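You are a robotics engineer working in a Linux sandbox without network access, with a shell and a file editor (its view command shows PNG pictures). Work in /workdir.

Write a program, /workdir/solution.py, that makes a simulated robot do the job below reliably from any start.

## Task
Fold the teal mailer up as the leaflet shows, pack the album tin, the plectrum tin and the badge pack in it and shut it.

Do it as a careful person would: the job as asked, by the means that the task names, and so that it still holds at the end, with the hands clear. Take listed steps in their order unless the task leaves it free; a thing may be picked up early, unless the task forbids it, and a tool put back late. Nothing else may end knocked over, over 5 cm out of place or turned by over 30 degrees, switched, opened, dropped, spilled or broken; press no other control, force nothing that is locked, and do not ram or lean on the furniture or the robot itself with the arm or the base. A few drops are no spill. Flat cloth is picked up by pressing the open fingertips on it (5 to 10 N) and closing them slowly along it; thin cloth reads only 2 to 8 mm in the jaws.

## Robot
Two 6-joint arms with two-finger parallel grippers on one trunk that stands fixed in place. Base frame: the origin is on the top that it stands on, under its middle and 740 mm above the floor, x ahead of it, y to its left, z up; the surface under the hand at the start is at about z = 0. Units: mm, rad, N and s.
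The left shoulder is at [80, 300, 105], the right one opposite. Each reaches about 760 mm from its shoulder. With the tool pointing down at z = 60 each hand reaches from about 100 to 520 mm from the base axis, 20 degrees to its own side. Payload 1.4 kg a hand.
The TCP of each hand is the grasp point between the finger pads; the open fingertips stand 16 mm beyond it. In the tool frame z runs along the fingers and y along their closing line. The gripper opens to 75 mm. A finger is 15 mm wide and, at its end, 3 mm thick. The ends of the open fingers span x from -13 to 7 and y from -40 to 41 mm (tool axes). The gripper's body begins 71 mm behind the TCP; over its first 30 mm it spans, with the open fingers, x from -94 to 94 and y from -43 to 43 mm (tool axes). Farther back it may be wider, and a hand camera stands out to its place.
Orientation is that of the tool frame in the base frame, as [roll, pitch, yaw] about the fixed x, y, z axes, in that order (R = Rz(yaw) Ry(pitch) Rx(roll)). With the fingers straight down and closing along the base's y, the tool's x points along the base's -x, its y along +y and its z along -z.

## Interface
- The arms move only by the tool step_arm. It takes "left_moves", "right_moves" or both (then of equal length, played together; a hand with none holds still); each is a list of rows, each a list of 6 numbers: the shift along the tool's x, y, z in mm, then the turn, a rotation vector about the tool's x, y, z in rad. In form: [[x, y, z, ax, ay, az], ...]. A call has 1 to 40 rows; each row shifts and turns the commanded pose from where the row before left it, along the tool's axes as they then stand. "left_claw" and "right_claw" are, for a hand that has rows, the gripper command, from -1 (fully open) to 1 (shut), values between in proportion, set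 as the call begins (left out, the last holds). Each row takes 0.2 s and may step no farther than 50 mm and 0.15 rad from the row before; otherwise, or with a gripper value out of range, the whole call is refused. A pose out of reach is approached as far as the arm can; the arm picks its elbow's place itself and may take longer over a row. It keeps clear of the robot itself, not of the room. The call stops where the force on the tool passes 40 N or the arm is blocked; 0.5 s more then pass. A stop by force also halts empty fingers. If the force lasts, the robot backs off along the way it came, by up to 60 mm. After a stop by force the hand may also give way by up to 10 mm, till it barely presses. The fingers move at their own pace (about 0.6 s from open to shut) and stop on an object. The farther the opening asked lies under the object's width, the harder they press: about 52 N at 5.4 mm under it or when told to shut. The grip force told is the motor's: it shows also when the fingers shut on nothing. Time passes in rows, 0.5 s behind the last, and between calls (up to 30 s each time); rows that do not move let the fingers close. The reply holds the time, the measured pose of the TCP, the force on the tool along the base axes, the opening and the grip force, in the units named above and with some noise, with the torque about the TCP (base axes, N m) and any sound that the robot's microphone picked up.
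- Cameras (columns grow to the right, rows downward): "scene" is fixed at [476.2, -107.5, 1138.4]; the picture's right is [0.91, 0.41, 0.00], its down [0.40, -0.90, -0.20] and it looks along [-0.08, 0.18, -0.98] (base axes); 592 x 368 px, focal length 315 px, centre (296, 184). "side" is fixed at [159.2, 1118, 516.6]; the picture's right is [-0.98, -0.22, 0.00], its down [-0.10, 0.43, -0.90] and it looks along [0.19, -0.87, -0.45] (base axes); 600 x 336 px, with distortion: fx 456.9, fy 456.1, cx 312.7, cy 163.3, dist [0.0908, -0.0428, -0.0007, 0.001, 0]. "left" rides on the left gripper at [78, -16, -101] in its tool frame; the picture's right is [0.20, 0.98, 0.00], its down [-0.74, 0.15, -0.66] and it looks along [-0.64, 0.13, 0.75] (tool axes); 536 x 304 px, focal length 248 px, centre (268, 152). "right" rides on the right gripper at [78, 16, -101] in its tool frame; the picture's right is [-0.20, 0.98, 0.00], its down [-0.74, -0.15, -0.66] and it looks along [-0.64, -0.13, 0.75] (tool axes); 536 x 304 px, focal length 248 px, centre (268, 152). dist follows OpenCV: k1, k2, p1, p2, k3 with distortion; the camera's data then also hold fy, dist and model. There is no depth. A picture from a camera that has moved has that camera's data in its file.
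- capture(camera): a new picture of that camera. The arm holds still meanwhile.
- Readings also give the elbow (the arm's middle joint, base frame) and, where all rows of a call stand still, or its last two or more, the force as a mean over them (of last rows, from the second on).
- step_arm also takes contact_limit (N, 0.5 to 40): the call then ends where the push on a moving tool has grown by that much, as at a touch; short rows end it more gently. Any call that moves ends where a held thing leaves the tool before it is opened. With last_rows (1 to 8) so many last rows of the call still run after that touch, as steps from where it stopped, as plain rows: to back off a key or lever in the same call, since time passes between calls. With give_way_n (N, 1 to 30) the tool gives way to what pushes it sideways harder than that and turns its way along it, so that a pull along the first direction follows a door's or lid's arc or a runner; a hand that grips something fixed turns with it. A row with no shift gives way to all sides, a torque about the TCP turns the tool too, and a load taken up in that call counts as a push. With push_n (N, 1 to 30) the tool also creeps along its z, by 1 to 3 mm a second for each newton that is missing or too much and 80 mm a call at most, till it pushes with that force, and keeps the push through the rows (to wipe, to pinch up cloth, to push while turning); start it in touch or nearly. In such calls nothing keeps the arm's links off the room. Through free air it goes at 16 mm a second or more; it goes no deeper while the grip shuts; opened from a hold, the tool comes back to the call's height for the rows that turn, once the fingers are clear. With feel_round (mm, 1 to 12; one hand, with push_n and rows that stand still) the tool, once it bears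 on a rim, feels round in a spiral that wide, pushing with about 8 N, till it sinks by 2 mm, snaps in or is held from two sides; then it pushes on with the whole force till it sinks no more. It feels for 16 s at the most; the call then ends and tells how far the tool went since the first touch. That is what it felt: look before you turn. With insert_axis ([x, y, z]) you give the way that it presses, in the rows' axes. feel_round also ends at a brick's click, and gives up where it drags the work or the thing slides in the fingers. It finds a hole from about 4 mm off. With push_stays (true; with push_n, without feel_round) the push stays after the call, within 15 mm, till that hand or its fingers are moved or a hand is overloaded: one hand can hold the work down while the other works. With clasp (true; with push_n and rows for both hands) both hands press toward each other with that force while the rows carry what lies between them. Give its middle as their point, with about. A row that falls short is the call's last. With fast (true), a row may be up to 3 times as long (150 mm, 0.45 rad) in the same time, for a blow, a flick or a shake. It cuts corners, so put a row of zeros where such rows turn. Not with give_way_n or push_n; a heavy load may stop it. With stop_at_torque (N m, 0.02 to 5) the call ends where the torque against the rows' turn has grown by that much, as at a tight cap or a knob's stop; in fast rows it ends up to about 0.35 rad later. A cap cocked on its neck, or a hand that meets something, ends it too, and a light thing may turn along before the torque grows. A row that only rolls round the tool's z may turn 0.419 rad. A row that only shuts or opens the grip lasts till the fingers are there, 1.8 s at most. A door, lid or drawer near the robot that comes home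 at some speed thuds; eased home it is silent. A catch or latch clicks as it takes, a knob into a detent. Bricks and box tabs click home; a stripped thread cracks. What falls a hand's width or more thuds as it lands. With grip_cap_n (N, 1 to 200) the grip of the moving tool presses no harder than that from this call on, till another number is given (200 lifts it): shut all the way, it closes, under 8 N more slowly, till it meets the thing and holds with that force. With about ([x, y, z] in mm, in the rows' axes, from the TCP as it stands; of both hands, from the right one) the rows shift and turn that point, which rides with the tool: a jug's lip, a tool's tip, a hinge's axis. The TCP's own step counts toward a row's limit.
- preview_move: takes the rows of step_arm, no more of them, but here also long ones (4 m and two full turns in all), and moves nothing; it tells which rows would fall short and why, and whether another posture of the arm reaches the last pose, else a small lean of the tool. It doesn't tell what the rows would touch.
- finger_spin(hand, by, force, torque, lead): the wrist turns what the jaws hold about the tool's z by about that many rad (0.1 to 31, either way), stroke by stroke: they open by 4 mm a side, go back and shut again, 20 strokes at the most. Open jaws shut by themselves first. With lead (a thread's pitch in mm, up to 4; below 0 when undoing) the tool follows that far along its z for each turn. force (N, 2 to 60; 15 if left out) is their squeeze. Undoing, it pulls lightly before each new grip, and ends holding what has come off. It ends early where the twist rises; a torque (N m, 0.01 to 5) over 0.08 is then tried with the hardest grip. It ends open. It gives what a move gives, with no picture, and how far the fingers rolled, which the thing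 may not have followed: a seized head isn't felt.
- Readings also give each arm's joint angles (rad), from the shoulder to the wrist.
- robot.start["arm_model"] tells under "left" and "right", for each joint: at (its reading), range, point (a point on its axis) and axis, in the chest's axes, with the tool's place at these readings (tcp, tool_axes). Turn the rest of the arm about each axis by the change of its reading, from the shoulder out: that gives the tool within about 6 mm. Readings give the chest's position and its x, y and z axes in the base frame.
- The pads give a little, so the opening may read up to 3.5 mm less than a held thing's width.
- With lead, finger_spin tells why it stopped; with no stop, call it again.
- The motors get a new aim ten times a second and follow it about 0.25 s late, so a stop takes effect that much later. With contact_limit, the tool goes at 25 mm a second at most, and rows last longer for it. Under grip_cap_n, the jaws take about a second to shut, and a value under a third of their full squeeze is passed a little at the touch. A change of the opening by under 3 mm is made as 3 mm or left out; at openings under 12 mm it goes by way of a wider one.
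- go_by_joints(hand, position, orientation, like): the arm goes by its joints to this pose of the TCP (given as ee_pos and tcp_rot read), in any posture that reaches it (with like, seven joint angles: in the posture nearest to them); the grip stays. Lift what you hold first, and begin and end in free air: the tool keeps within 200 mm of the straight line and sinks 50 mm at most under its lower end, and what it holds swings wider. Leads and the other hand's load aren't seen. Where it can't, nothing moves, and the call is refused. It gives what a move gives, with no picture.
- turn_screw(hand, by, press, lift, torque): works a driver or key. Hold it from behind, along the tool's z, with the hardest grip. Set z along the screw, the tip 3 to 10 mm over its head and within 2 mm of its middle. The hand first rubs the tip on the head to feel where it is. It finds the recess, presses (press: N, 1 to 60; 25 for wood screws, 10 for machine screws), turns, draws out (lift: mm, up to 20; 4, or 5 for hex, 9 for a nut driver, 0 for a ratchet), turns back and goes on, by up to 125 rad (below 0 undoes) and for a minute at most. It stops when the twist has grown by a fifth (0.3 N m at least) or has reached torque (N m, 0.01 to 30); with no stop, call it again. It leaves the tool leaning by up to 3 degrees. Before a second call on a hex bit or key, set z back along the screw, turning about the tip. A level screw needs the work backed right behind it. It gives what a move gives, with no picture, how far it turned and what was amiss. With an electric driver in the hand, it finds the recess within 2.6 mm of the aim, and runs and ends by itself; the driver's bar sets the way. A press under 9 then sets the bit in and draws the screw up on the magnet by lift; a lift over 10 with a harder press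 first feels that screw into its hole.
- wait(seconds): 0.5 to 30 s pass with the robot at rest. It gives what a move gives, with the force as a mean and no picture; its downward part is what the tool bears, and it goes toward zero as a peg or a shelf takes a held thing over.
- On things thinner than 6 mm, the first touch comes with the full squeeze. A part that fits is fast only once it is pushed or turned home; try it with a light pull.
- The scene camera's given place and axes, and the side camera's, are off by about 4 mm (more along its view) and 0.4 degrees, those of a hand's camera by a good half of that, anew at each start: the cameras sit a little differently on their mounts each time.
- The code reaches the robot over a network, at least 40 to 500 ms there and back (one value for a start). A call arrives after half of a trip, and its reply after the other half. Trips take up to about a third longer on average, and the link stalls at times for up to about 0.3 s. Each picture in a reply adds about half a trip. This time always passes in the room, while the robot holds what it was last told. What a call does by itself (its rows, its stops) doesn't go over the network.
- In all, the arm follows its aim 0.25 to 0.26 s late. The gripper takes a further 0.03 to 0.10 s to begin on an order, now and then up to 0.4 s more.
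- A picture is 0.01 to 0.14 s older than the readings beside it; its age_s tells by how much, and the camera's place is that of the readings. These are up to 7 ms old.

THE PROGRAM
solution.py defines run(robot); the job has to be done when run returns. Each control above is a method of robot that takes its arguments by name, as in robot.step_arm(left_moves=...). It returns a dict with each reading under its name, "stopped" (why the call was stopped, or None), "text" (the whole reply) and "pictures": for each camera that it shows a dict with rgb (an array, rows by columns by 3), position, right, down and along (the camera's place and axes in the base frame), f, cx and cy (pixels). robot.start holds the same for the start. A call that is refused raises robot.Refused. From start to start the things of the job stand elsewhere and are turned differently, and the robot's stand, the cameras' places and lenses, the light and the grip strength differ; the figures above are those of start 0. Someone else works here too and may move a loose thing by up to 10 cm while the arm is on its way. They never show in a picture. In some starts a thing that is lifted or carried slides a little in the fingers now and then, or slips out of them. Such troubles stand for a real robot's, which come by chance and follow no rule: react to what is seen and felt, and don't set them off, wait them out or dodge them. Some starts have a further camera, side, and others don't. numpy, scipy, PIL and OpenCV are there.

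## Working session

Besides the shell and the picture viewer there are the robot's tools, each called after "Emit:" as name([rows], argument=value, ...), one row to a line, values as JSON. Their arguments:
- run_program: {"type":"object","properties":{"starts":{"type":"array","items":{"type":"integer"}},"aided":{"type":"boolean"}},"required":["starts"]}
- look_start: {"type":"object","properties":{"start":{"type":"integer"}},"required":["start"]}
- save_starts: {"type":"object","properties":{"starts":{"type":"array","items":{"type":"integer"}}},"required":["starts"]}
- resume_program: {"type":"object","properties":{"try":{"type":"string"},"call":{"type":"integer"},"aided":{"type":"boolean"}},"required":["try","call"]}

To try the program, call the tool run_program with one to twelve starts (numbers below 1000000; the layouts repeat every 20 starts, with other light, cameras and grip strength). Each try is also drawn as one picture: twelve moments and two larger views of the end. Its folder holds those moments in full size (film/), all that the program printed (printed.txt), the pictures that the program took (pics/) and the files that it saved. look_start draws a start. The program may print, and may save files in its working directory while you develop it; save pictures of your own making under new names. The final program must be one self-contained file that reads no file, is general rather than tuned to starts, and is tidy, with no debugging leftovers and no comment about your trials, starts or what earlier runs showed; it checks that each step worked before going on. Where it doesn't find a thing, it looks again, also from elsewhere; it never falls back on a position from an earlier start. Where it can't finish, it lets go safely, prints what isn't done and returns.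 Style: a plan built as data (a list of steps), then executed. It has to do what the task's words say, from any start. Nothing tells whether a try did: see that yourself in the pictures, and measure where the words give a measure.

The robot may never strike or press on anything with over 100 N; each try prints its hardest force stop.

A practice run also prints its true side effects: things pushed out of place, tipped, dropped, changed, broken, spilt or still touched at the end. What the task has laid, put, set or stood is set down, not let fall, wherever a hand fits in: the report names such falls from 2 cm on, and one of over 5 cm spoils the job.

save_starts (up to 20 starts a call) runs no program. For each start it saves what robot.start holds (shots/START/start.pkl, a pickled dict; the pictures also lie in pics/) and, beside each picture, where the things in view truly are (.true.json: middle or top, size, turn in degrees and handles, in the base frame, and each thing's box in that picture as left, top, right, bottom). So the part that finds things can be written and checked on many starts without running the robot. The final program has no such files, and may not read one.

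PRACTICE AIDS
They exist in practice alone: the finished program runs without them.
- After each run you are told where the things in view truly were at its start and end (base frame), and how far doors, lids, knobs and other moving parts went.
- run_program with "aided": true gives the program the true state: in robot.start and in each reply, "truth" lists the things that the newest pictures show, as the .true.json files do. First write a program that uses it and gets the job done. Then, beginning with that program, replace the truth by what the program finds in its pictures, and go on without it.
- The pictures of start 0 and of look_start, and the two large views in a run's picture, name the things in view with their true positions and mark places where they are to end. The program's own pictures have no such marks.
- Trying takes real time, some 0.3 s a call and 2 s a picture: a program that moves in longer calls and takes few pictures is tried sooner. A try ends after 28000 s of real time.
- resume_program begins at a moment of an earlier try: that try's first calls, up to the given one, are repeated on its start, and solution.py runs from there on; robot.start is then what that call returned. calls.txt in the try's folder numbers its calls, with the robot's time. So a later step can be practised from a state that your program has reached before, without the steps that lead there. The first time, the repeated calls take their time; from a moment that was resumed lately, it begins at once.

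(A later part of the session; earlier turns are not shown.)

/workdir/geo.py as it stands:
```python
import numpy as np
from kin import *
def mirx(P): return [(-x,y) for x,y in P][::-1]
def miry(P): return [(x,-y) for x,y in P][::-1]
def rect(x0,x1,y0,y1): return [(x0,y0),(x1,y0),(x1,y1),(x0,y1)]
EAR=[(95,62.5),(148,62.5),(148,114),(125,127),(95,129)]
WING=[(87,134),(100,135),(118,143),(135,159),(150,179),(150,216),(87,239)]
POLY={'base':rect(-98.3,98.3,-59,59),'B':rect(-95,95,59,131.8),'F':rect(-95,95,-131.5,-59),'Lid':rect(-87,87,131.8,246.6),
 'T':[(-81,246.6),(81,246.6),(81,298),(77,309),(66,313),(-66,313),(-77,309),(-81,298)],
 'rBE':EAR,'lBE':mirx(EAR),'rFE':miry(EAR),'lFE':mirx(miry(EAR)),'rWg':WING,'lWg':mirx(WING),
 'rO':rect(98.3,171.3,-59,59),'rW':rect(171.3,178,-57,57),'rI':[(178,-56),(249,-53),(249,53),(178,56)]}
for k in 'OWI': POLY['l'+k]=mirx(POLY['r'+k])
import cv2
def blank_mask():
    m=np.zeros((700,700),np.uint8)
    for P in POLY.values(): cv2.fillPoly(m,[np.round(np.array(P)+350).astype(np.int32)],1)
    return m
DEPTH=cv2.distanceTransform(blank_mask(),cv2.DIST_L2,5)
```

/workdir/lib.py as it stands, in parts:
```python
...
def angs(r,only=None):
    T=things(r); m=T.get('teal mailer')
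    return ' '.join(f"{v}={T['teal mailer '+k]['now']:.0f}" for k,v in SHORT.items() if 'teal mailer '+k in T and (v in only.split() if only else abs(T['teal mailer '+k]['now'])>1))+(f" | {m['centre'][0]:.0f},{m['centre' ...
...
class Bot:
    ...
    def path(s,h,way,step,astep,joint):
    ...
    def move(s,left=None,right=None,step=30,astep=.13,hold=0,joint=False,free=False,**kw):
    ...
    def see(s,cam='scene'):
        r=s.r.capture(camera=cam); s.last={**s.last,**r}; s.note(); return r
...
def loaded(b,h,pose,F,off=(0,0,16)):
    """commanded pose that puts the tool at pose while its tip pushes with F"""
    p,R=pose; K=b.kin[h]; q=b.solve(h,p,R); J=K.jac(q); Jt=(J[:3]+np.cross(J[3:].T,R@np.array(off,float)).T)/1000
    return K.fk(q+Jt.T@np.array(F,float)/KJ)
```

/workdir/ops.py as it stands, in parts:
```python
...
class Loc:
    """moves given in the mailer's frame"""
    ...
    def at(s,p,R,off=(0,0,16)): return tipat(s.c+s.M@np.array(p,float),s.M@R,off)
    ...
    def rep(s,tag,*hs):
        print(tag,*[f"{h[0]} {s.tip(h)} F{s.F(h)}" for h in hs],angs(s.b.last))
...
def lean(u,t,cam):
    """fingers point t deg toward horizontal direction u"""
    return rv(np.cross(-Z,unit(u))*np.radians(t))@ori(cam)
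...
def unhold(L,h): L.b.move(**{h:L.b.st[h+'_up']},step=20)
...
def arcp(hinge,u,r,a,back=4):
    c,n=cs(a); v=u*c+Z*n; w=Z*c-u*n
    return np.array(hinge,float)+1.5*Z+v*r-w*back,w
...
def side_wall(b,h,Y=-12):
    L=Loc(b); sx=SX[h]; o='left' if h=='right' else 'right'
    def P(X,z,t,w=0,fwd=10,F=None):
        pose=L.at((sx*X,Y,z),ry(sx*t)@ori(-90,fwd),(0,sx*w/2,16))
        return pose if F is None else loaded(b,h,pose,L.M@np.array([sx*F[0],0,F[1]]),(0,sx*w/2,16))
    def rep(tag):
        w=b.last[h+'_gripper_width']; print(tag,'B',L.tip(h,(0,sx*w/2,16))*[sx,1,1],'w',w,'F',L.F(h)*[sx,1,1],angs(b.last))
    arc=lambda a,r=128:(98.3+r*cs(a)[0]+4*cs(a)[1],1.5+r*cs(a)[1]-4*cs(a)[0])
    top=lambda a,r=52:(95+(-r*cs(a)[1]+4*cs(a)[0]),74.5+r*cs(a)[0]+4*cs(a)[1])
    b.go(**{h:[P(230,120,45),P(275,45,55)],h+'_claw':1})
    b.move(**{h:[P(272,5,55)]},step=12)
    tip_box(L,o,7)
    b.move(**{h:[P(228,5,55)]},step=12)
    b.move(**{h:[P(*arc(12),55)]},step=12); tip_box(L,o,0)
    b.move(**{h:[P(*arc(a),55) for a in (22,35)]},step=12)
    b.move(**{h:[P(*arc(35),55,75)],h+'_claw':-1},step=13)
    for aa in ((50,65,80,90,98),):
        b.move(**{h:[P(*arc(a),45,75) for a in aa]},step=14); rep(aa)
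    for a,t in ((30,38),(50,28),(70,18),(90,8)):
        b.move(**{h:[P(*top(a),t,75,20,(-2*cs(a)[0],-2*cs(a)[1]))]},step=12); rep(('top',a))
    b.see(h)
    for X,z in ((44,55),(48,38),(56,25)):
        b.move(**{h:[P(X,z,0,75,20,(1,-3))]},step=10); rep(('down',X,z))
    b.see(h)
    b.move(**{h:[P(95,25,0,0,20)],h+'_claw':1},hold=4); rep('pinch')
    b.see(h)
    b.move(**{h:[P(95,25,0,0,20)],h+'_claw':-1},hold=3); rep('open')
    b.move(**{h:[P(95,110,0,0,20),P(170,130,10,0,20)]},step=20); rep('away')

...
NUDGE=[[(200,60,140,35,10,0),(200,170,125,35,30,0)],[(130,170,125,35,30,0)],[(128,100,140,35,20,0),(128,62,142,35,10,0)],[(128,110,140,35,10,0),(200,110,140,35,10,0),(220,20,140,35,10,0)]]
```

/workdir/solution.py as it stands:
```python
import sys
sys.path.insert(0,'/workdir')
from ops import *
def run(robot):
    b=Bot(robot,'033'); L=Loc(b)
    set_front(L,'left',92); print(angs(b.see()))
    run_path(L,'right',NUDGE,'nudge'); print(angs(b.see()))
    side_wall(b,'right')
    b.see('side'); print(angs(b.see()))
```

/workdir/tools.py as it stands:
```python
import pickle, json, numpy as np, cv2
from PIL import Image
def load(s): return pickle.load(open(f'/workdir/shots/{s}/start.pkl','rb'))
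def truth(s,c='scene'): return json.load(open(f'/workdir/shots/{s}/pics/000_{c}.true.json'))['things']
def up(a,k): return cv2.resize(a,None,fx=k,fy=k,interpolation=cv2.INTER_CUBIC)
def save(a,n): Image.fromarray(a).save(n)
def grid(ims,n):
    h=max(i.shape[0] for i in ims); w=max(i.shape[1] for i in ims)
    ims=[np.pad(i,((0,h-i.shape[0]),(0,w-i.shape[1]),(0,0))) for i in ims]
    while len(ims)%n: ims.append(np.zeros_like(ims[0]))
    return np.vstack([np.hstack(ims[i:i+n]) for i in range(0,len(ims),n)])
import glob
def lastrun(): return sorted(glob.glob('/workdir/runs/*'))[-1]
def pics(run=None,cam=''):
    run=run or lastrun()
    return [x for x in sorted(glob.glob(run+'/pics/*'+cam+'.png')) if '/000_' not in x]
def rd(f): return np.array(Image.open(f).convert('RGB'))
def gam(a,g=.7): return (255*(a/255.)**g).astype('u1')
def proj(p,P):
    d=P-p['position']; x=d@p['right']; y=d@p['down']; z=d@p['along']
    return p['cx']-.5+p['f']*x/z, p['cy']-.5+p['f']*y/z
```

Emit:
resume_program(try="033_start0", call=181, aided=true)

```text
start 0: the program ran to its end; ended at 325 s after 33 calls; force stops 0; side effects: mo box front is still touched; picture: runs/035_start0/film.png
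truly, at the start (base frame, mm): teal mailer middle [213.0, 84.0, 2.0], turned -88.0 degrees; album tin middle [390.0, -226.0, 8.0], turned -145.0 degrees; teal mailer inside top [217.0, 84.0, 3.0], turned -88.0 degrees; plectrum tin middle [542.0, -287.0, 8.0], turned -101.0 degrees; badge pack middle [487.0, -135.0, 8.0], turned 1.0 degrees; teal mailer left lid wing middle [398.0, 205.0, 2.0], turned to 0.0 degrees (shut 90.0, open 0.0); teal mailer left back ear middle [302.0, 209.0, 2.0], turned to 0.0 degrees (shut 90.0, open 0.0); teal mailer left inner wall middle [205.0, 298.0, 2.0], turned to 0.0 degrees (shut 90.0, open 0.0); teal mailer left wall top middle [206.0, 259.0, 2.0], turned to 0.0 degrees (shut 90.0, open 0.0); teal mailer lid middle [402.0, 91.0, 2.0], turned to -0.0 degrees (shut 90.0, open 0.0); teal mailer left outer wall middle [208.0, 219.0, 2.0], turned to -0.0 degrees (shut 90.0, open 0.0); teal mailer tuck flap middle [492.0, 94.0, 2.0], turned to -0.0 degrees (shut 90.0, open 0.0); teal mailer back wall middle [308.0, 87.0, 2.0], turned to -0.0 degrees (shut 90.0, open 0.0); teal mailer right inner wall middle [220.0, -130.0, 2.0], turned to 0.0 degrees (shut 90.0, open 0.0); teal mailer right lid wing middle [406.0, -23.0, 2.0], turned to 0.0 degrees (shut 90.0, open 0.0); teal mailer right wall top middle [219.0, -91.0, 2.0], turned to 0.0 degrees (shut 90.0, open 0.0)
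truly, at the end (base frame, mm): teal mailer middle [319.0, 6.0, 2.0], turned -85.0 degrees; album tin middle [231.0, -420.0, 8.0], turned -180.0 degrees; teal mailer inside top [323.0, 6.0, 4.0], turned -85.0 degrees; plectrum tin middle [437.0, -417.0, 8.0], turned -177.0 degrees; badge pack middle [333.0, -421.0, 8.0], turned 0.0 degrees; teal mailer left front ear middle [280.0, 100.0, 36.0], turned to 85.2 degrees (shut 90.0, open 0.0); teal mailer front wall middle [262.0, 1.0, 39.0], turned to 92.1 degrees (shut 90.0, open 0.0); teal mailer right inner wall middle [330.0, -111.0, 89.0], turned to 56.1 degrees (shut 90.0, open 0.0); teal mailer right wall top middle [332.0, -138.0, 62.0], turned to 33.4 degrees (shut 90.0, open 0.0); teal mailer left outer wall middle [308.0, 140.0, 2.0], turned to 0.2 degrees (shut 90.0, open 0.0); teal mailer left back ear middle [353.0, 106.0, 42.0], turned to 84.9 degrees (shut 90.0, open 0.0); teal mailer right outer wall middle [329.0, -115.0, 31.0], turned to 50.7 degrees (shut 90.0, open 0.0); teal mailer left wall top middle [304.0, 180.0, 2.0], turned to 0.7 degrees (shut 90.0, open 0.0); teal mailer right front ear middle [296.0, -92.0, 37.0], turned to 88.5 degrees (shut 90.0, open 0.0); teal mailer right lid wing middle [417.0, -100.0, 129.0], turned to 1.4 degrees (shut 90.0, open 0.0); teal mailer back wall middle [387.0, 12.0, 37.0], turned to 75.5 degrees (shut 90.0, open 0.0)
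truly, parts that move: teal mailer left lid wing turns from 90 (shut) to 0 (open) degrees: 0 at the start, 0 to 0.1 on the way, 0.1 at the end; teal mailer left back ear turns from 90 (shut) to 0 (open) degrees: 0 at the start, 0 to 85 on the way, 84.9 at the end; teal mailer left inner wall turns from 90 (shut) to 0 (open) degrees: 0 at the start, 0 to 0 on the way, -0 at the end; teal mailer left wall top turns from 90 (shut) to 0 (open) degrees: 0 at the start, 0 to 0.9 on the way, 0.7 at the end; teal mailer lid turns from 90 (shut) to 0 (open) degrees: -0 at the start, -0 to 4 on the way, 4 at the end; teal mailer left outer wall turns from 90 (shut) to 0 (open) degrees: -0 at the start, -0 to 6.6 on the way, 0.2 at the end; teal mailer tuck flap turns from 90 (shut) to 0 (open) degrees: -0 at the start, -0 to -0 on the way, -0 at the end; teal mailer back wall turns from 90 (shut) to 0 (open) degrees: -0 at the start, -0 to 90.3 on the way, 75.5 at the end
F=92 lBE=85 lFE=85 rBE=82 rFE=88 | 310,2,3 -87 t1
nudge [130 170 125] tip [134.9 171.  116. ] F [1.2 4.4 1. ] B=63 F=92 Lid=4 lBE=85 lFE=85 rBE=82 rFE=88 | 310,1,3 -87 t1
nudge [128  62 142] tip [133.7  68.4 131.9] F [-0.  -0.2 -0.4] B=90 F=92 Lid=4 lBE=85 lFE=85 rBE=82 rFE=88 rWg=8 | 310,2,3 -87 t1
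nudge [220  20 140] tip [220.   24.5 134.3] F [1.  3.8 0.9] B=77 F=92 lBE=85 lFE=85 rWg=2 | 310,1,3 -87 t1
B=77 F=92 lBE=85 lFE=85 rWg=2 | 310,1,3 -87 t1
(50, 65, 80, 90, 98) B [ 87.3 -10.4 125.4] w 74.8 F [2.7 3.2 1.2] F=92 lBE=85 lFE=85 rBE=90 rFE=90 rO=90 rW=7 rI=6 rWg=1 | 314,1,4 -85 t2
('top', 30) B [ 73.1 -10.3 119.8] w 74.8 F [3.5 5.8 3.4] F=92 lBE=85 lFE=85 rBE=91 rFE=90 rO=90 rW=17 rI=14 rWg=1 | 314,3,3 -85 t1
('top', 50) B [ 59.  -11.2 108.3] w 74.8 F [ 4.  -2.5 -0.1] F=92 lBE=85 lFE=85 rBE=93 rFE=90 rO=90 rW=38 rI=14 rWg=1 | 314,4,3 -85 t1
('top', 70) B [ 50.  -11.9  93.2] w 74.8 F [ 4.7 -3.6  0. ] F=92 lBE=85 lFE=85 rBE=96 rFE=90 rO=90 rW=58 rI=14 rWg=1 | 314,4,3 -85 t1
('top', 90) B [ 47.7 -12.1  78.1] w 74.8 F [ 4.3 -3.3  1.3] F=92 lBE=85 lFE=85 rBE=97 rFE=90 rO=90 rW=62 rI=31 rWg=1 | 314,4,3 -85 t1
('down', 44, 55) B [ 47.1 -12.1  76.3] w 74.5 F [ 5.2 -3.6 13.7] F=92 lBE=85 lFE=85 rBE=98 rFE=90 rO=90 rW=62 rI=31 rWg=1 | 316,5,2 -86 t1
('down', 48, 38) B [ 47.7 -11.9  72.3] w 74.3 F [ 4.1 -3.8 23.9] F=92 lBE=85 lFE=85 rBE=98 rFE=90 rO=90 rW=62 rI=31 rWg=1 | 317,5,2 -86 t0
('down', 56, 25) B [ 48.6 -12.1  69.5] w 74.3 F [ 5.  -7.1 27.7] F=92 lBE=85 lFE=85 rBE=98 rFE=90 rO=90 rW=62 rI=31 rWg=1 | 317,5,2 -86 t0
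pinch B [82.1 -4.1 57.6] w 15.9 F [ 4.4 -5.5 19.5] F=91 lBE=85 lFE=85 rBE=90 rFE=90 rO=90 rW=44 rI=112 rWg=1 | 320,7,2 -85 t0
open B [52.5 -6.  31.1] w 75.0 F [-2.2  0.8  2.9] B=76 F=91 lBE=85 lFE=85 rBE=89 rFE=90 rO=89 rW=43 rI=99 | 320,7,2 -85 t0
away B [132.7 -10.3 133.6] w 75.0 F [-2.2  2.5  3.1] B=76 F=92 lBE=85 lFE=85 rFE=88 rO=51 rW=33 rI=56 rWg=1 | 319,6,2 -85 t0
B=76 F=92 lBE=85 lFE=85 rFE=88 rO=51 rW=33 rI=56 rWg=1 | 319,6,2 -85 t0
```

```bash
cd /workdir; sed -i "s/set_front(L,'left',92)/set_front(L,'left',87)/" solution.py; python - <<'E'
s=open('/workdir/ops.py').read()
s=s.replace("for X,z in ((44,55),(48,38),(56,25)):","for X,z in ((44,65),(45,52),(49,38),(56,25)):")
open('/workdir/ops.py','w').write(s)
E
```

```text
(no output)
```

Emit:
resume_program(try="033_start0", call=181, aided=true)

```text
start 0: the program ran to its end; ended at 326 s after 34 calls; force stops 0; side effects: mo box front is still touched; picture: runs/036_start0/film.png
truly, at the start (base frame, mm): teal mailer middle [213.0, 84.0, 2.0], turned -88.0 degrees; album tin middle [390.0, -226.0, 8.0], turned -145.0 degrees; teal mailer inside top [217.0, 84.0, 3.0], turned -88.0 degrees; plectrum tin middle [542.0, -287.0, 8.0], turned -101.0 degrees; badge pack middle [487.0, -135.0, 8.0], turned 1.0 degrees; teal mailer left lid wing middle [398.0, 205.0, 2.0], turned to 0.0 degrees (shut 90.0, open 0.0); teal mailer left back ear middle [302.0, 209.0, 2.0], turned to 0.0 degrees (shut 90.0, open 0.0); teal mailer left inner wall middle [205.0, 298.0, 2.0], turned to 0.0 degrees (shut 90.0, open 0.0); teal mailer left wall top middle [206.0, 259.0, 2.0], turned to 0.0 degrees (shut 90.0, open 0.0); teal mailer lid middle [402.0, 91.0, 2.0], turned to -0.0 degrees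 (shut 90.0, open 0.0); teal mailer left outer wall middle [208.0, 219.0, 2.0], turned to -0.0 degrees (shut 90.0, open 0.0); teal mailer tuck flap middle [492.0, 94.0, 2.0], turned to -0.0 degrees (shut 90.0, open 0.0); teal mailer back wall middle [308.0, 87.0, 2.0], turned to -0.0 degrees (shut 90.0, open 0.0); teal mailer right inner wall middle [220.0, -130.0, 2.0], turned to 0.0 degrees (shut 90.0, open 0.0); teal mailer right lid wing middle [406.0, -23.0, 2.0], turned to 0.0 degrees (shut 90.0, open 0.0); teal mailer right wall top middle [219.0, -91.0, 2.0], turned to 0.0 degrees (shut 90.0, open 0.0)
truly, at the end (base frame, mm): teal mailer middle [311.0, 3.0, 2.0], turned -86.0 degrees; album tin middle [231.0, -420.0, 8.0], turned -180.0 degrees; teal mailer inside top [315.0, 4.0, 3.0], turned -86.0 degrees; plectrum tin middle [437.0, -417.0, 8.0], turned -177.0 degrees; badge pack middle [333.0, -421.0, 8.0], turned 0.0 degrees; teal mailer left front ear middle [271.0, 98.0, 37.0], turned to 85.1 degrees (shut 90.0, open 0.0); teal mailer front wall middle [252.0, -1.0, 38.0], turned to 89.0 degrees (shut 90.0, open 0.0); teal mailer right inner wall middle [320.0, -111.0, 84.0], turned to 66.0 degrees (shut 90.0, open 0.0); teal mailer right wall top middle [322.0, -141.0, 62.0], turned to 30.8 degrees (shut 90.0, open 0.0); teal mailer left outer wall middle [301.0, 138.0, 2.0], turned to 0.4 degrees (shut 90.0, open 0.0); teal mailer left back ear middle [345.0, 103.0, 42.0], turned to 84.9 degrees (shut 90.0, open 0.0); teal mailer right lid wing middle [406.0, -104.0, 129.0], turned to 1.4 degrees (shut 90.0, open 0.0); teal mailer right outer wall middle [321.0, -118.0, 30.0], turned to 50.8 degrees (shut 90.0, open 0.0); teal mailer right front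 ear middle [286.0, -95.0, 37.0], turned to 88.5 degrees (shut 90.0, open 0.0); teal mailer left wall top middle [298.0, 178.0, 2.0], turned to 0.8 degrees (shut 90.0, open 0.0); teal mailer right back ear middle [361.0, -92.0, 42.0], turned to 82.2 degrees (shut 90.0, open 0.0)
truly, parts that move: teal mailer left lid wing turns from 90 (shut) to 0 (open) degrees: 0 at the start, 0 to 0.1 on the way, 0.1 at the end; teal mailer left back ear turns from 90 (shut) to 0 (open) degrees: 0 at the start, 0 to 85 on the way, 84.9 at the end; teal mailer left inner wall turns from 90 (shut) to 0 (open) degrees: 0 at the start, 0 to 0 on the way, -0 at the end; teal mailer left wall top turns from 90 (shut) to 0 (open) degrees: 0 at the start, 0 to 0.9 on the way, 0.8 at the end; teal mailer lid turns from 90 (shut) to 0 (open) degrees: -0 at the start, -0 to 3.9 on the way, 3.9 at the end; teal mailer left outer wall turns from 90 (shut) to 0 (open) degrees: -0 at the start, -0 to 6.1 on the way, 0.4 at the end; teal mailer tuck flap turns from 90 (shut) to 0 (open) degrees: -0 at the start, -0 to -0 on the way, -0 at the end; teal mailer back wall turns from 90 (shut) to 0 (open) degrees: -0 at the start, -0 to 90.9 on the way, 76 at the end
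F=89 lBE=85 lFE=85 rBE=82 rFE=88 | 309,3,2 -87 t0
nudge [130 170 125] tip [135.  170.8 116.1] F [1.2 4.3 0.9] B=63 F=89 Lid=4 lBE=85 lFE=85 rBE=82 rFE=88 | 309,3,2 -87 t0
nudge [128  62 142] tip [133.9  67.2 133.4] F [-0.9 -3.6 -3.1] B=91 F=89 Lid=4 lBE=85 lFE=85 rBE=82 rFE=88 rWg=2 | 308,3,2 -87 t0
nudge [220  20 140] tip [221.2  24.2 135. ] F [0.9 3.6 0. ] B=78 F=89 lBE=85 lFE=85 rWg=2 | 308,3,2 -87 t0
B=78 F=89 lBE=85 lFE=85 rWg=2 | 308,3,2 -87 t0
(50, 65, 80, 90, 98) B [ 87.  -10.3 126.5] w 74.8 F [1.7 2.5 0.5] F=89 lBE=85 lFE=85 rBE=89 rFE=90 rO=89 rW=7 rI=6 rWg=2 | 310,6,2 -85 t0
('top', 30) B [ 71.7  -9.9 121.7] w 74.8 F [1.5 4.3 3.3] F=89 lBE=85 lFE=85 rBE=91 rFE=90 rO=90 rW=15 rI=14 rWg=2 | 310,7,2 -85 t0
('top', 50) B [ 58.4 -11.  109.9] w 74.8 F [ 3.5 -1.4 -0.5] F=89 lBE=85 lFE=85 rBE=92 rFE=90 rO=90 rW=34 rI=14 rWg=2 | 310,7,2 -85 t0
('top', 70) B [ 47.9 -11.3  94. ] w 74.8 F [ 4.  -3.2 -0.1] F=89 lBE=85 lFE=85 rBE=96 rFE=90 rO=90 rW=56 rI=14 rWg=1 | 310,7,2 -85 t0
('top', 90) B [ 44.6 -11.5  77.1] w 74.8 F [ 3.2 -4.  -0.4] F=89 lBE=85 lFE=85 rBE=98 rFE=90 rO=90 rW=63 rI=29 rWg=1 | 310,7,2 -85 t0
('down', 44, 65) B [ 48.5 -10.7  63.1] w 74.8 F [ 1.  -1.5  3.6] F=89 lBE=85 lFE=85 rBE=97 rFE=90 rO=90 rW=58 rI=52 rWg=1 | 310,7,2 -85 t0
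('down', 45, 52) B [ 49.6 -11.1  54.3] w 74.8 F [0.1 0.6 4.4] F=89 lBE=85 lFE=85 rBE=95 rFE=90 rO=90 rW=54 rI=67 rWg=1 | 310,7,2 -85 t0
('down', 49, 38) B [ 49.6 -10.7  40.4] w 75.0 F [-1.9 -0.6  4.8] B=75 F=89 lBE=85 lFE=85 rBE=93 rFE=90 rO=90 rW=50 rI=82 | 310,7,2 -85 t0
('down', 56, 25) B [ 50.  -10.3  29.1] w 75.0 F [-2.3 -0.6  4.4] B=75 F=89 lBE=85 lFE=85 rBE=89 rFE=89 rO=89 rW=47 rI=92 | 310,7,2 -85 t0
pinch B [91.  -9.7 27.5] w 10.6 F [-2.8  2.5  4.3] B=76 F=89 lBE=85 lFE=85 rBE=90 rFE=90 rO=90 rW=52 rI=124 | 311,5,2 -85 t0
open B [50.  -9.  31.4] w 75.0 F [-2.   0.7  0.7] B=76 F=89 lBE=85 lFE=85 rBE=89 rFE=89 rO=89 rW=38 rI=98 | 311,3,2 -86 t0
away B [132.5  -9.  134.1] w 75.0 F [-1.9  2.   1.8] F=89 lBE=85 lFE=85 rBE=82 rFE=88 rO=51 rW=31 rI=66 rWg=1 | 311,3,2 -86 t0
F=89 lBE=85 lFE=85 rBE=82 rFE=88 rO=51 rW=31 rI=66 rWg=1 | 311,3,2 -86 t0
```

```bash
cd /workdir; python -c "
from tools import *
f=pics('runs/036_start0','right'); print(f)
a=[up(gam(rd(x),.6)[::-1,::-1][60:304,130:460],2.7) for x in f]
save(grid(a,2),'tmp/a.png')"; tail -36 runs/036_start0/calls.txt | tr '\n' ';'
```

```text
['runs/036_start0/pics/248_right.png', 'runs/036_start0/pics/253_right.png', 'runs/036_start0/pics/255_right.png']
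180 283.1 s capture;181 283.2 s capture;182 283.3 s capture;183 284.5 s step_arm;184 284.6 s capture;185 288.2 s step_arm;186 290.0 s step_arm;187 292.5 s step_arm;188 296.9 s step_arm;189 296.9 s capture;190 297.0 s capture;191 298.7 s step_arm;192 300.0 s step_arm;193 301.2 s step_arm;194 302.6 s step_arm;195 303.5 s step_arm;196 304.7 s step_arm;197 306.3 s step_arm;198 307.4 s step_arm;199 310.6 s step_arm;200 311.6 s step_arm;201 312.5 s step_arm;202 313.5 s step_arm;203 314.7 s step_arm;204 314.7 s capture;205 315.8 s step_arm;206 316.7 s step_arm;207 317.7 s step_arm;208 318.7 s step_arm;209 318.7 s capture;210 320.8 s step_arm;211 320.9 s capture;212 323.1 s step_arm;213 325.7 s step_arm;214 325.7 s capture;215 325.9 s capture;
```

View /workdir/tmp/a.png

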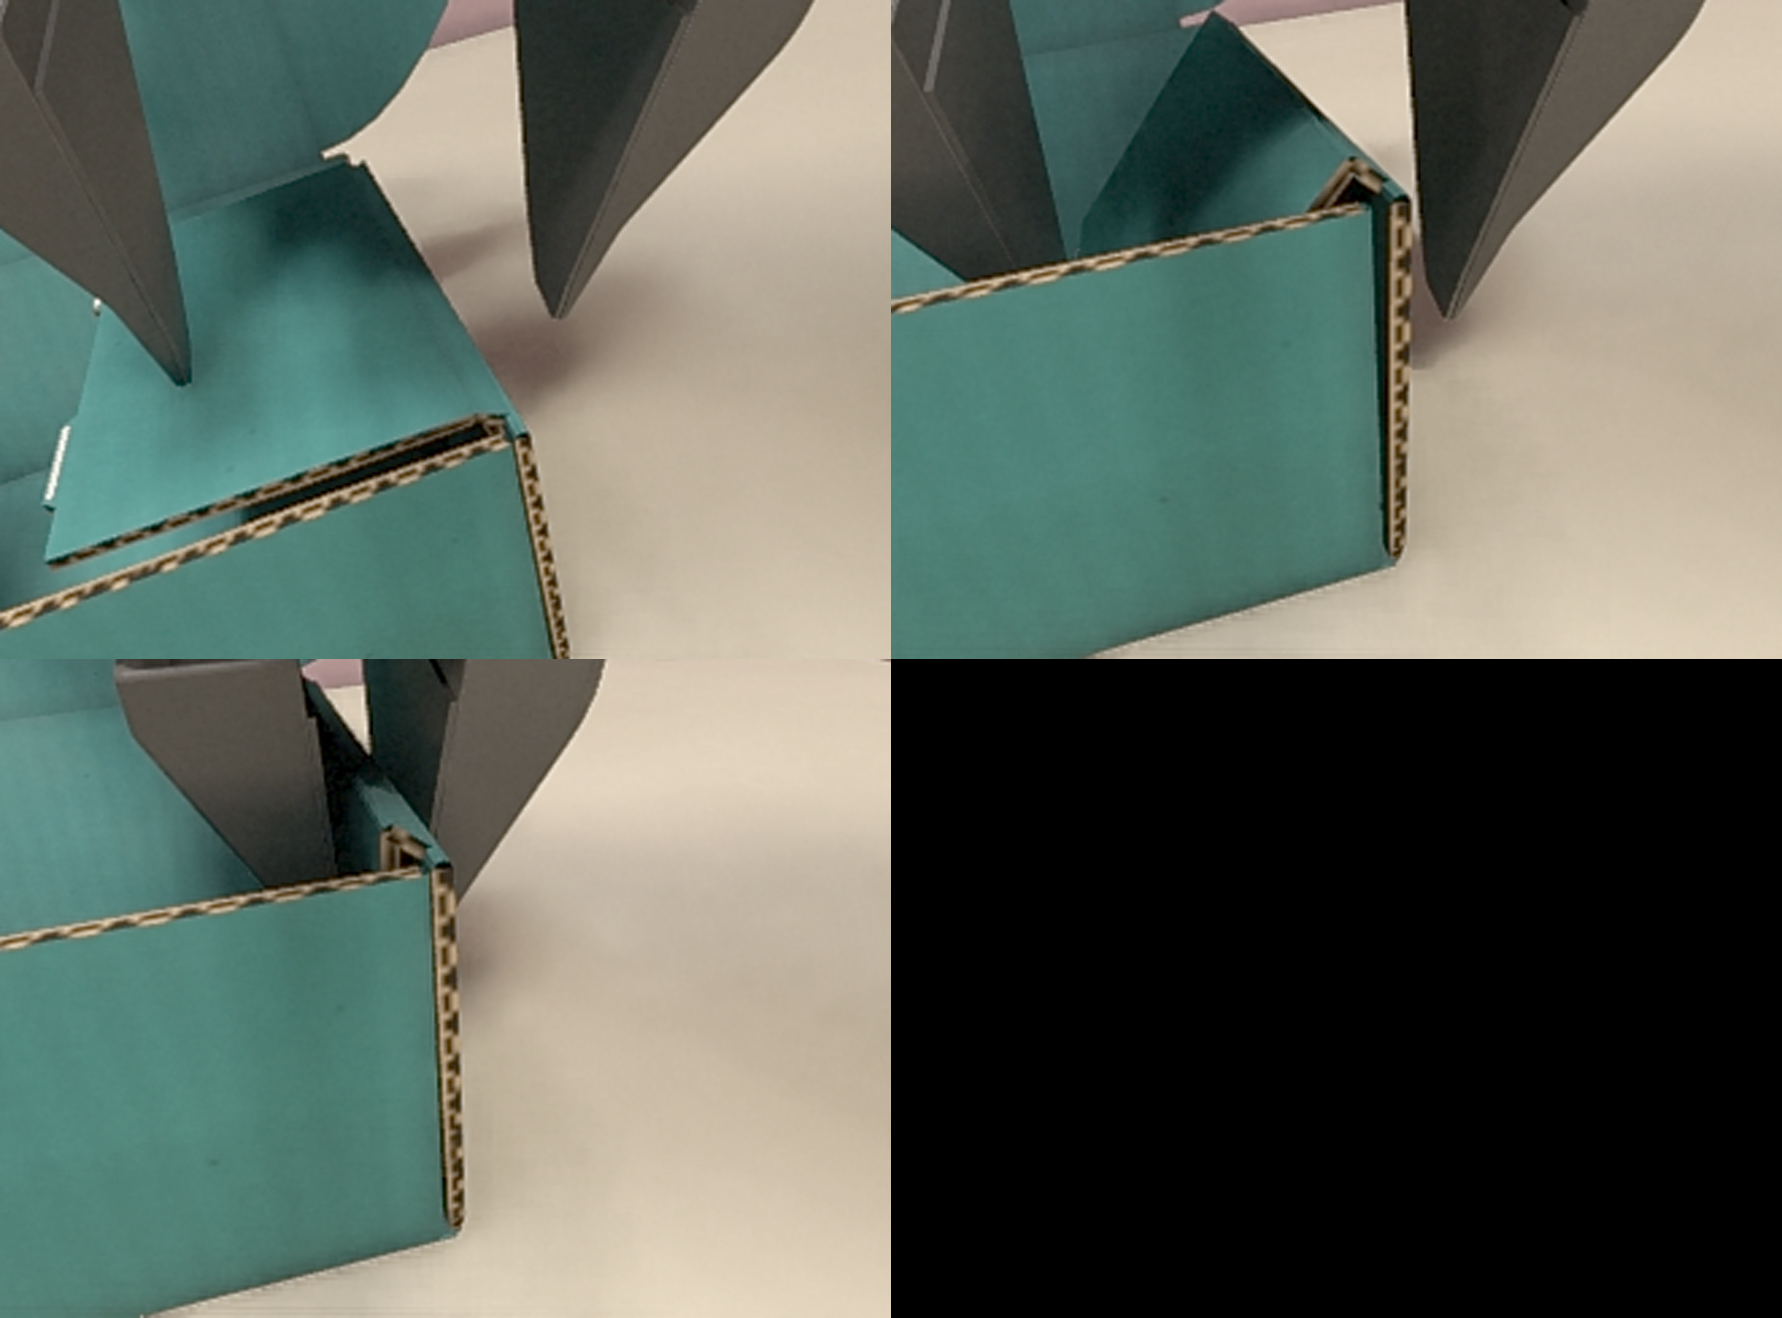

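```bash
cd /workdir
cat > solution.py <<'E'
import sys
sys.path.insert(0,'/workdir')
from ops import *
def run(robot):
    b=Bot(robot,'032'); L=Loc(b); at=L.at; u=np.array([0,1.,0]); R=lean(-u,50,180); hg=(-55,59,0); h='left'
    P=lambda a,r,n=None: loaded(b,h,at(arcp(hg,u,r,a)[0],R),L.M@arcp(hg,u,r,a)[1]*(n or 240/r))
    for a,n in ((150,12),(155,20),(150,8),(155,20),(160,25),(155,10),(162,25),(165,29)):
        b.move(left=[P(a,63,n)],step=8); L.rep((a,n),h)
    b.see('side'); b.see('right'); b.see('left')
    b.move(left=[at((-55,30,45),R),at((-55,70,70),R),at((-55,150,90),R)],step=15); L.rep('rest',h)
    unhold(L,'right'); print(angs(b.see()))
E
```

```text
(no output)
```

Emit:
resume_program(try="032_start0", call=106, aided=true)

```text
start 0: the program ran to its end; ended at 192 s after 15 calls; force stops 0; side effects: none; picture: runs/037_start0/film.png
truly, at the start (base frame, mm): teal mailer middle [213.0, 84.0, 2.0], turned -88.0 degrees; album tin middle [390.0, -226.0, 8.0], turned -145.0 degrees; teal mailer inside top [217.0, 84.0, 3.0], turned -88.0 degrees; plectrum tin middle [542.0, -287.0, 8.0], turned -101.0 degrees; badge pack middle [487.0, -135.0, 8.0], turned 1.0 degrees; teal mailer left lid wing middle [398.0, 205.0, 2.0], turned to 0.0 degrees (shut 90.0, open 0.0); teal mailer left back ear middle [302.0, 209.0, 2.0], turned to 0.0 degrees (shut 90.0, open 0.0); teal mailer left inner wall middle [205.0, 298.0, 2.0], turned to 0.0 degrees (shut 90.0, open 0.0); teal mailer left wall top middle [206.0, 259.0, 2.0], turned to 0.0 degrees (shut 90.0, open 0.0); teal mailer lid middle [402.0, 91.0, 2.0], turned to -0.0 degrees (shut 90.0, open 0.0); teal mailer left outer wall middle [208.0, 219.0, 2.0], turned to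 -0.0 degrees (shut 90.0, open 0.0); teal mailer tuck flap middle [492.0, 94.0, 2.0], turned to -0.0 degrees (shut 90.0, open 0.0); teal mailer back wall middle [308.0, 87.0, 2.0], turned to -0.0 degrees (shut 90.0, open 0.0); teal mailer right inner wall middle [220.0, -130.0, 2.0], turned to 0.0 degrees (shut 90.0, open 0.0); teal mailer right lid wing middle [406.0, -23.0, 2.0], turned to 0.0 degrees (shut 90.0, open 0.0); teal mailer right wall top middle [219.0, -91.0, 2.0], turned to 0.0 degrees (shut 90.0, open 0.0)
truly, at the end (base frame, mm): teal mailer middle [342.0, -87.0, 2.0], turned -4.0 degrees; album tin middle [231.0, -420.0, 8.0], turned -180.0 degrees; teal mailer inside top [342.0, -83.0, 3.0], turned -4.0 degrees; plectrum tin middle [437.0, -417.0, 8.0], turned -177.0 degrees; badge pack middle [333.0, -421.0, 8.0], turned 0.0 degrees; teal mailer left wall top middle [167.0, -73.0, 2.0], turned to 1.1 degrees (shut 90.0, open 0.0); teal mailer left inner wall middle [128.0, -70.0, 2.0], turned to 0.0 degrees (shut 90.0, open 0.0); teal mailer left outer wall middle [207.0, -76.0, 2.0], turned to -0.0 degrees (shut 90.0, open 0.0); teal mailer left back ear middle [229.0, -9.0, 37.0], turned to -26.5 degrees (shut 90.0, open 0.0); teal mailer left lid wing middle [232.0, -26.0, 132.0], turned to 0.2 degrees (shut 90.0, open 0.0); teal mailer left front ear middle [216.0, -154.0, 33.0], turned to -18.7 degrees (shut 90.0, open 0.0); teal mailer lid middle [346.0, -34.0, 132.0], turned to 0.6 degrees (shut 90.0, open 0.0); teal mailer back wall middle [346.0, -29.0, 38.0], turned to 92.6 degrees (shut 90.0, open 0.0); teal mailer tuck flap middle [345.0, -47.0, 221.0], turned to 12.9 degrees (shut 90.0, open 0.0); teal mailer front wall middle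 [336.0, -155.0, 36.0], turned to 74.0 degrees (shut 90.0, open 0.0); teal mailer right back ear middle [465.0, -27.0, 37.0], turned to -26.5 degrees (shut 90.0, open 0.0)
truly, parts that move: teal mailer left lid wing turns from 90 (shut) to 0 (open) degrees: 0 at the start, 0 to 0.2 on the way, 0.2 at the end; teal mailer left back ear turns from 90 (shut) to 0 (open) degrees: 0 at the start, -52.5 to 0.2 on the way, -26.5 at the end; teal mailer left inner wall turns from 90 (shut) to 0 (open) degrees: 0 at the start, -0.1 to 0 on the way, 0 at the end; teal mailer left wall top turns from 90 (shut) to 0 (open) degrees: 0 at the start, -0.1 to 1.1 on the way, 1.1 at the end; teal mailer lid turns from 90 (shut) to 0 (open) degrees: -0 at the start, -6.4 to 5.1 on the way, 0.6 at the end; teal mailer left outer wall turns from 90 (shut) to 0 (open) degrees: -0 at the start, -0.1 to 0.1 on the way, -0 at the end; teal mailer tuck flap turns from 90 (shut) to 0 (open) degrees: -0 at the start, -0 to 15.3 on the way, 12.9 at the end; teal mailer back wall turns from 90 (shut) to 0 (open) degrees: -0 at the start, -0 to 155.5 on the way, 92.6 at the end
(150, 12) l [-57.6  12.   36.6] F[-2.2  8.4 10.8] B=139 F=80 Lid=5 T=13 lBE=-5 lFE=-19 lW=1 rBE=-4 | 341,-86,2 -4 t0
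(155, 20) l [-59.2   9.5  32.2] F[-1.8  9.4 18.7] B=144 F=80 Lid=5 T=13 lBE=-13 lFE=-19 lW=1 rBE=-13 | 341,-86,2 -4 t0
(150, 8) l [-57.3   9.4  34.3] F[-0.6  5.3  7.7] B=144 F=80 Lid=5 T=13 lBE=-18 lFE=-19 lW=1 rBE=-18 | 341,-86,2 -4 t0
(155, 20) l [-58.9   8.   30.3] F[-0.8  8.1 18.3] B=146 F=80 Lid=5 T=13 lBE=-22 lFE=-19 lW=1 rBE=-22 | 341,-86,2 -4 t0
(160, 25) l [-61.    7.3  23.9] F[ 0.1  9.5 24.8] B=149 F=77 Lid=4 T=13 lBE=-28 lFE=-19 lW=1 rBE=-28 | 341,-86,2 -4 t0
(155, 10) l [-57.6   7.1  30.8] F[-2.3  6.2  8.1] B=149 F=76 Lid=4 T=13 lBE=-33 lFE=-19 lW=1 rBE=-33 | 341,-86,2 -4 t0
(162, 25) l [-61.1   6.3  21.7] F[-0.5  8.4 24.3] B=152 F=74 Lid=1 T=13 lBE=-39 lFE=-19 lW=1 rBE=-39 | 341,-86,2 -4 t0
(165, 29) l [-64.5   6.7  16.4] F[-0.3  8.7 27. ] B=155 F=74 Lid=-5 T=13 lBE=-50 lFE=-19 lW=1 rBE=-50 | 341,-86,2 -4 t0
rest l [-58.1 149.6  82.9] F[-1.8 -0.4 -3.8] B=93 T=13 lBE=-26 lFE=-19 lW=1 rBE=-26 | 341,-87,2 -4 t0
B=93 F=74 T=13 lBE=-26 lFE=-19 lW=1 rBE=-26 | 342,-87,2 -4 t0
```

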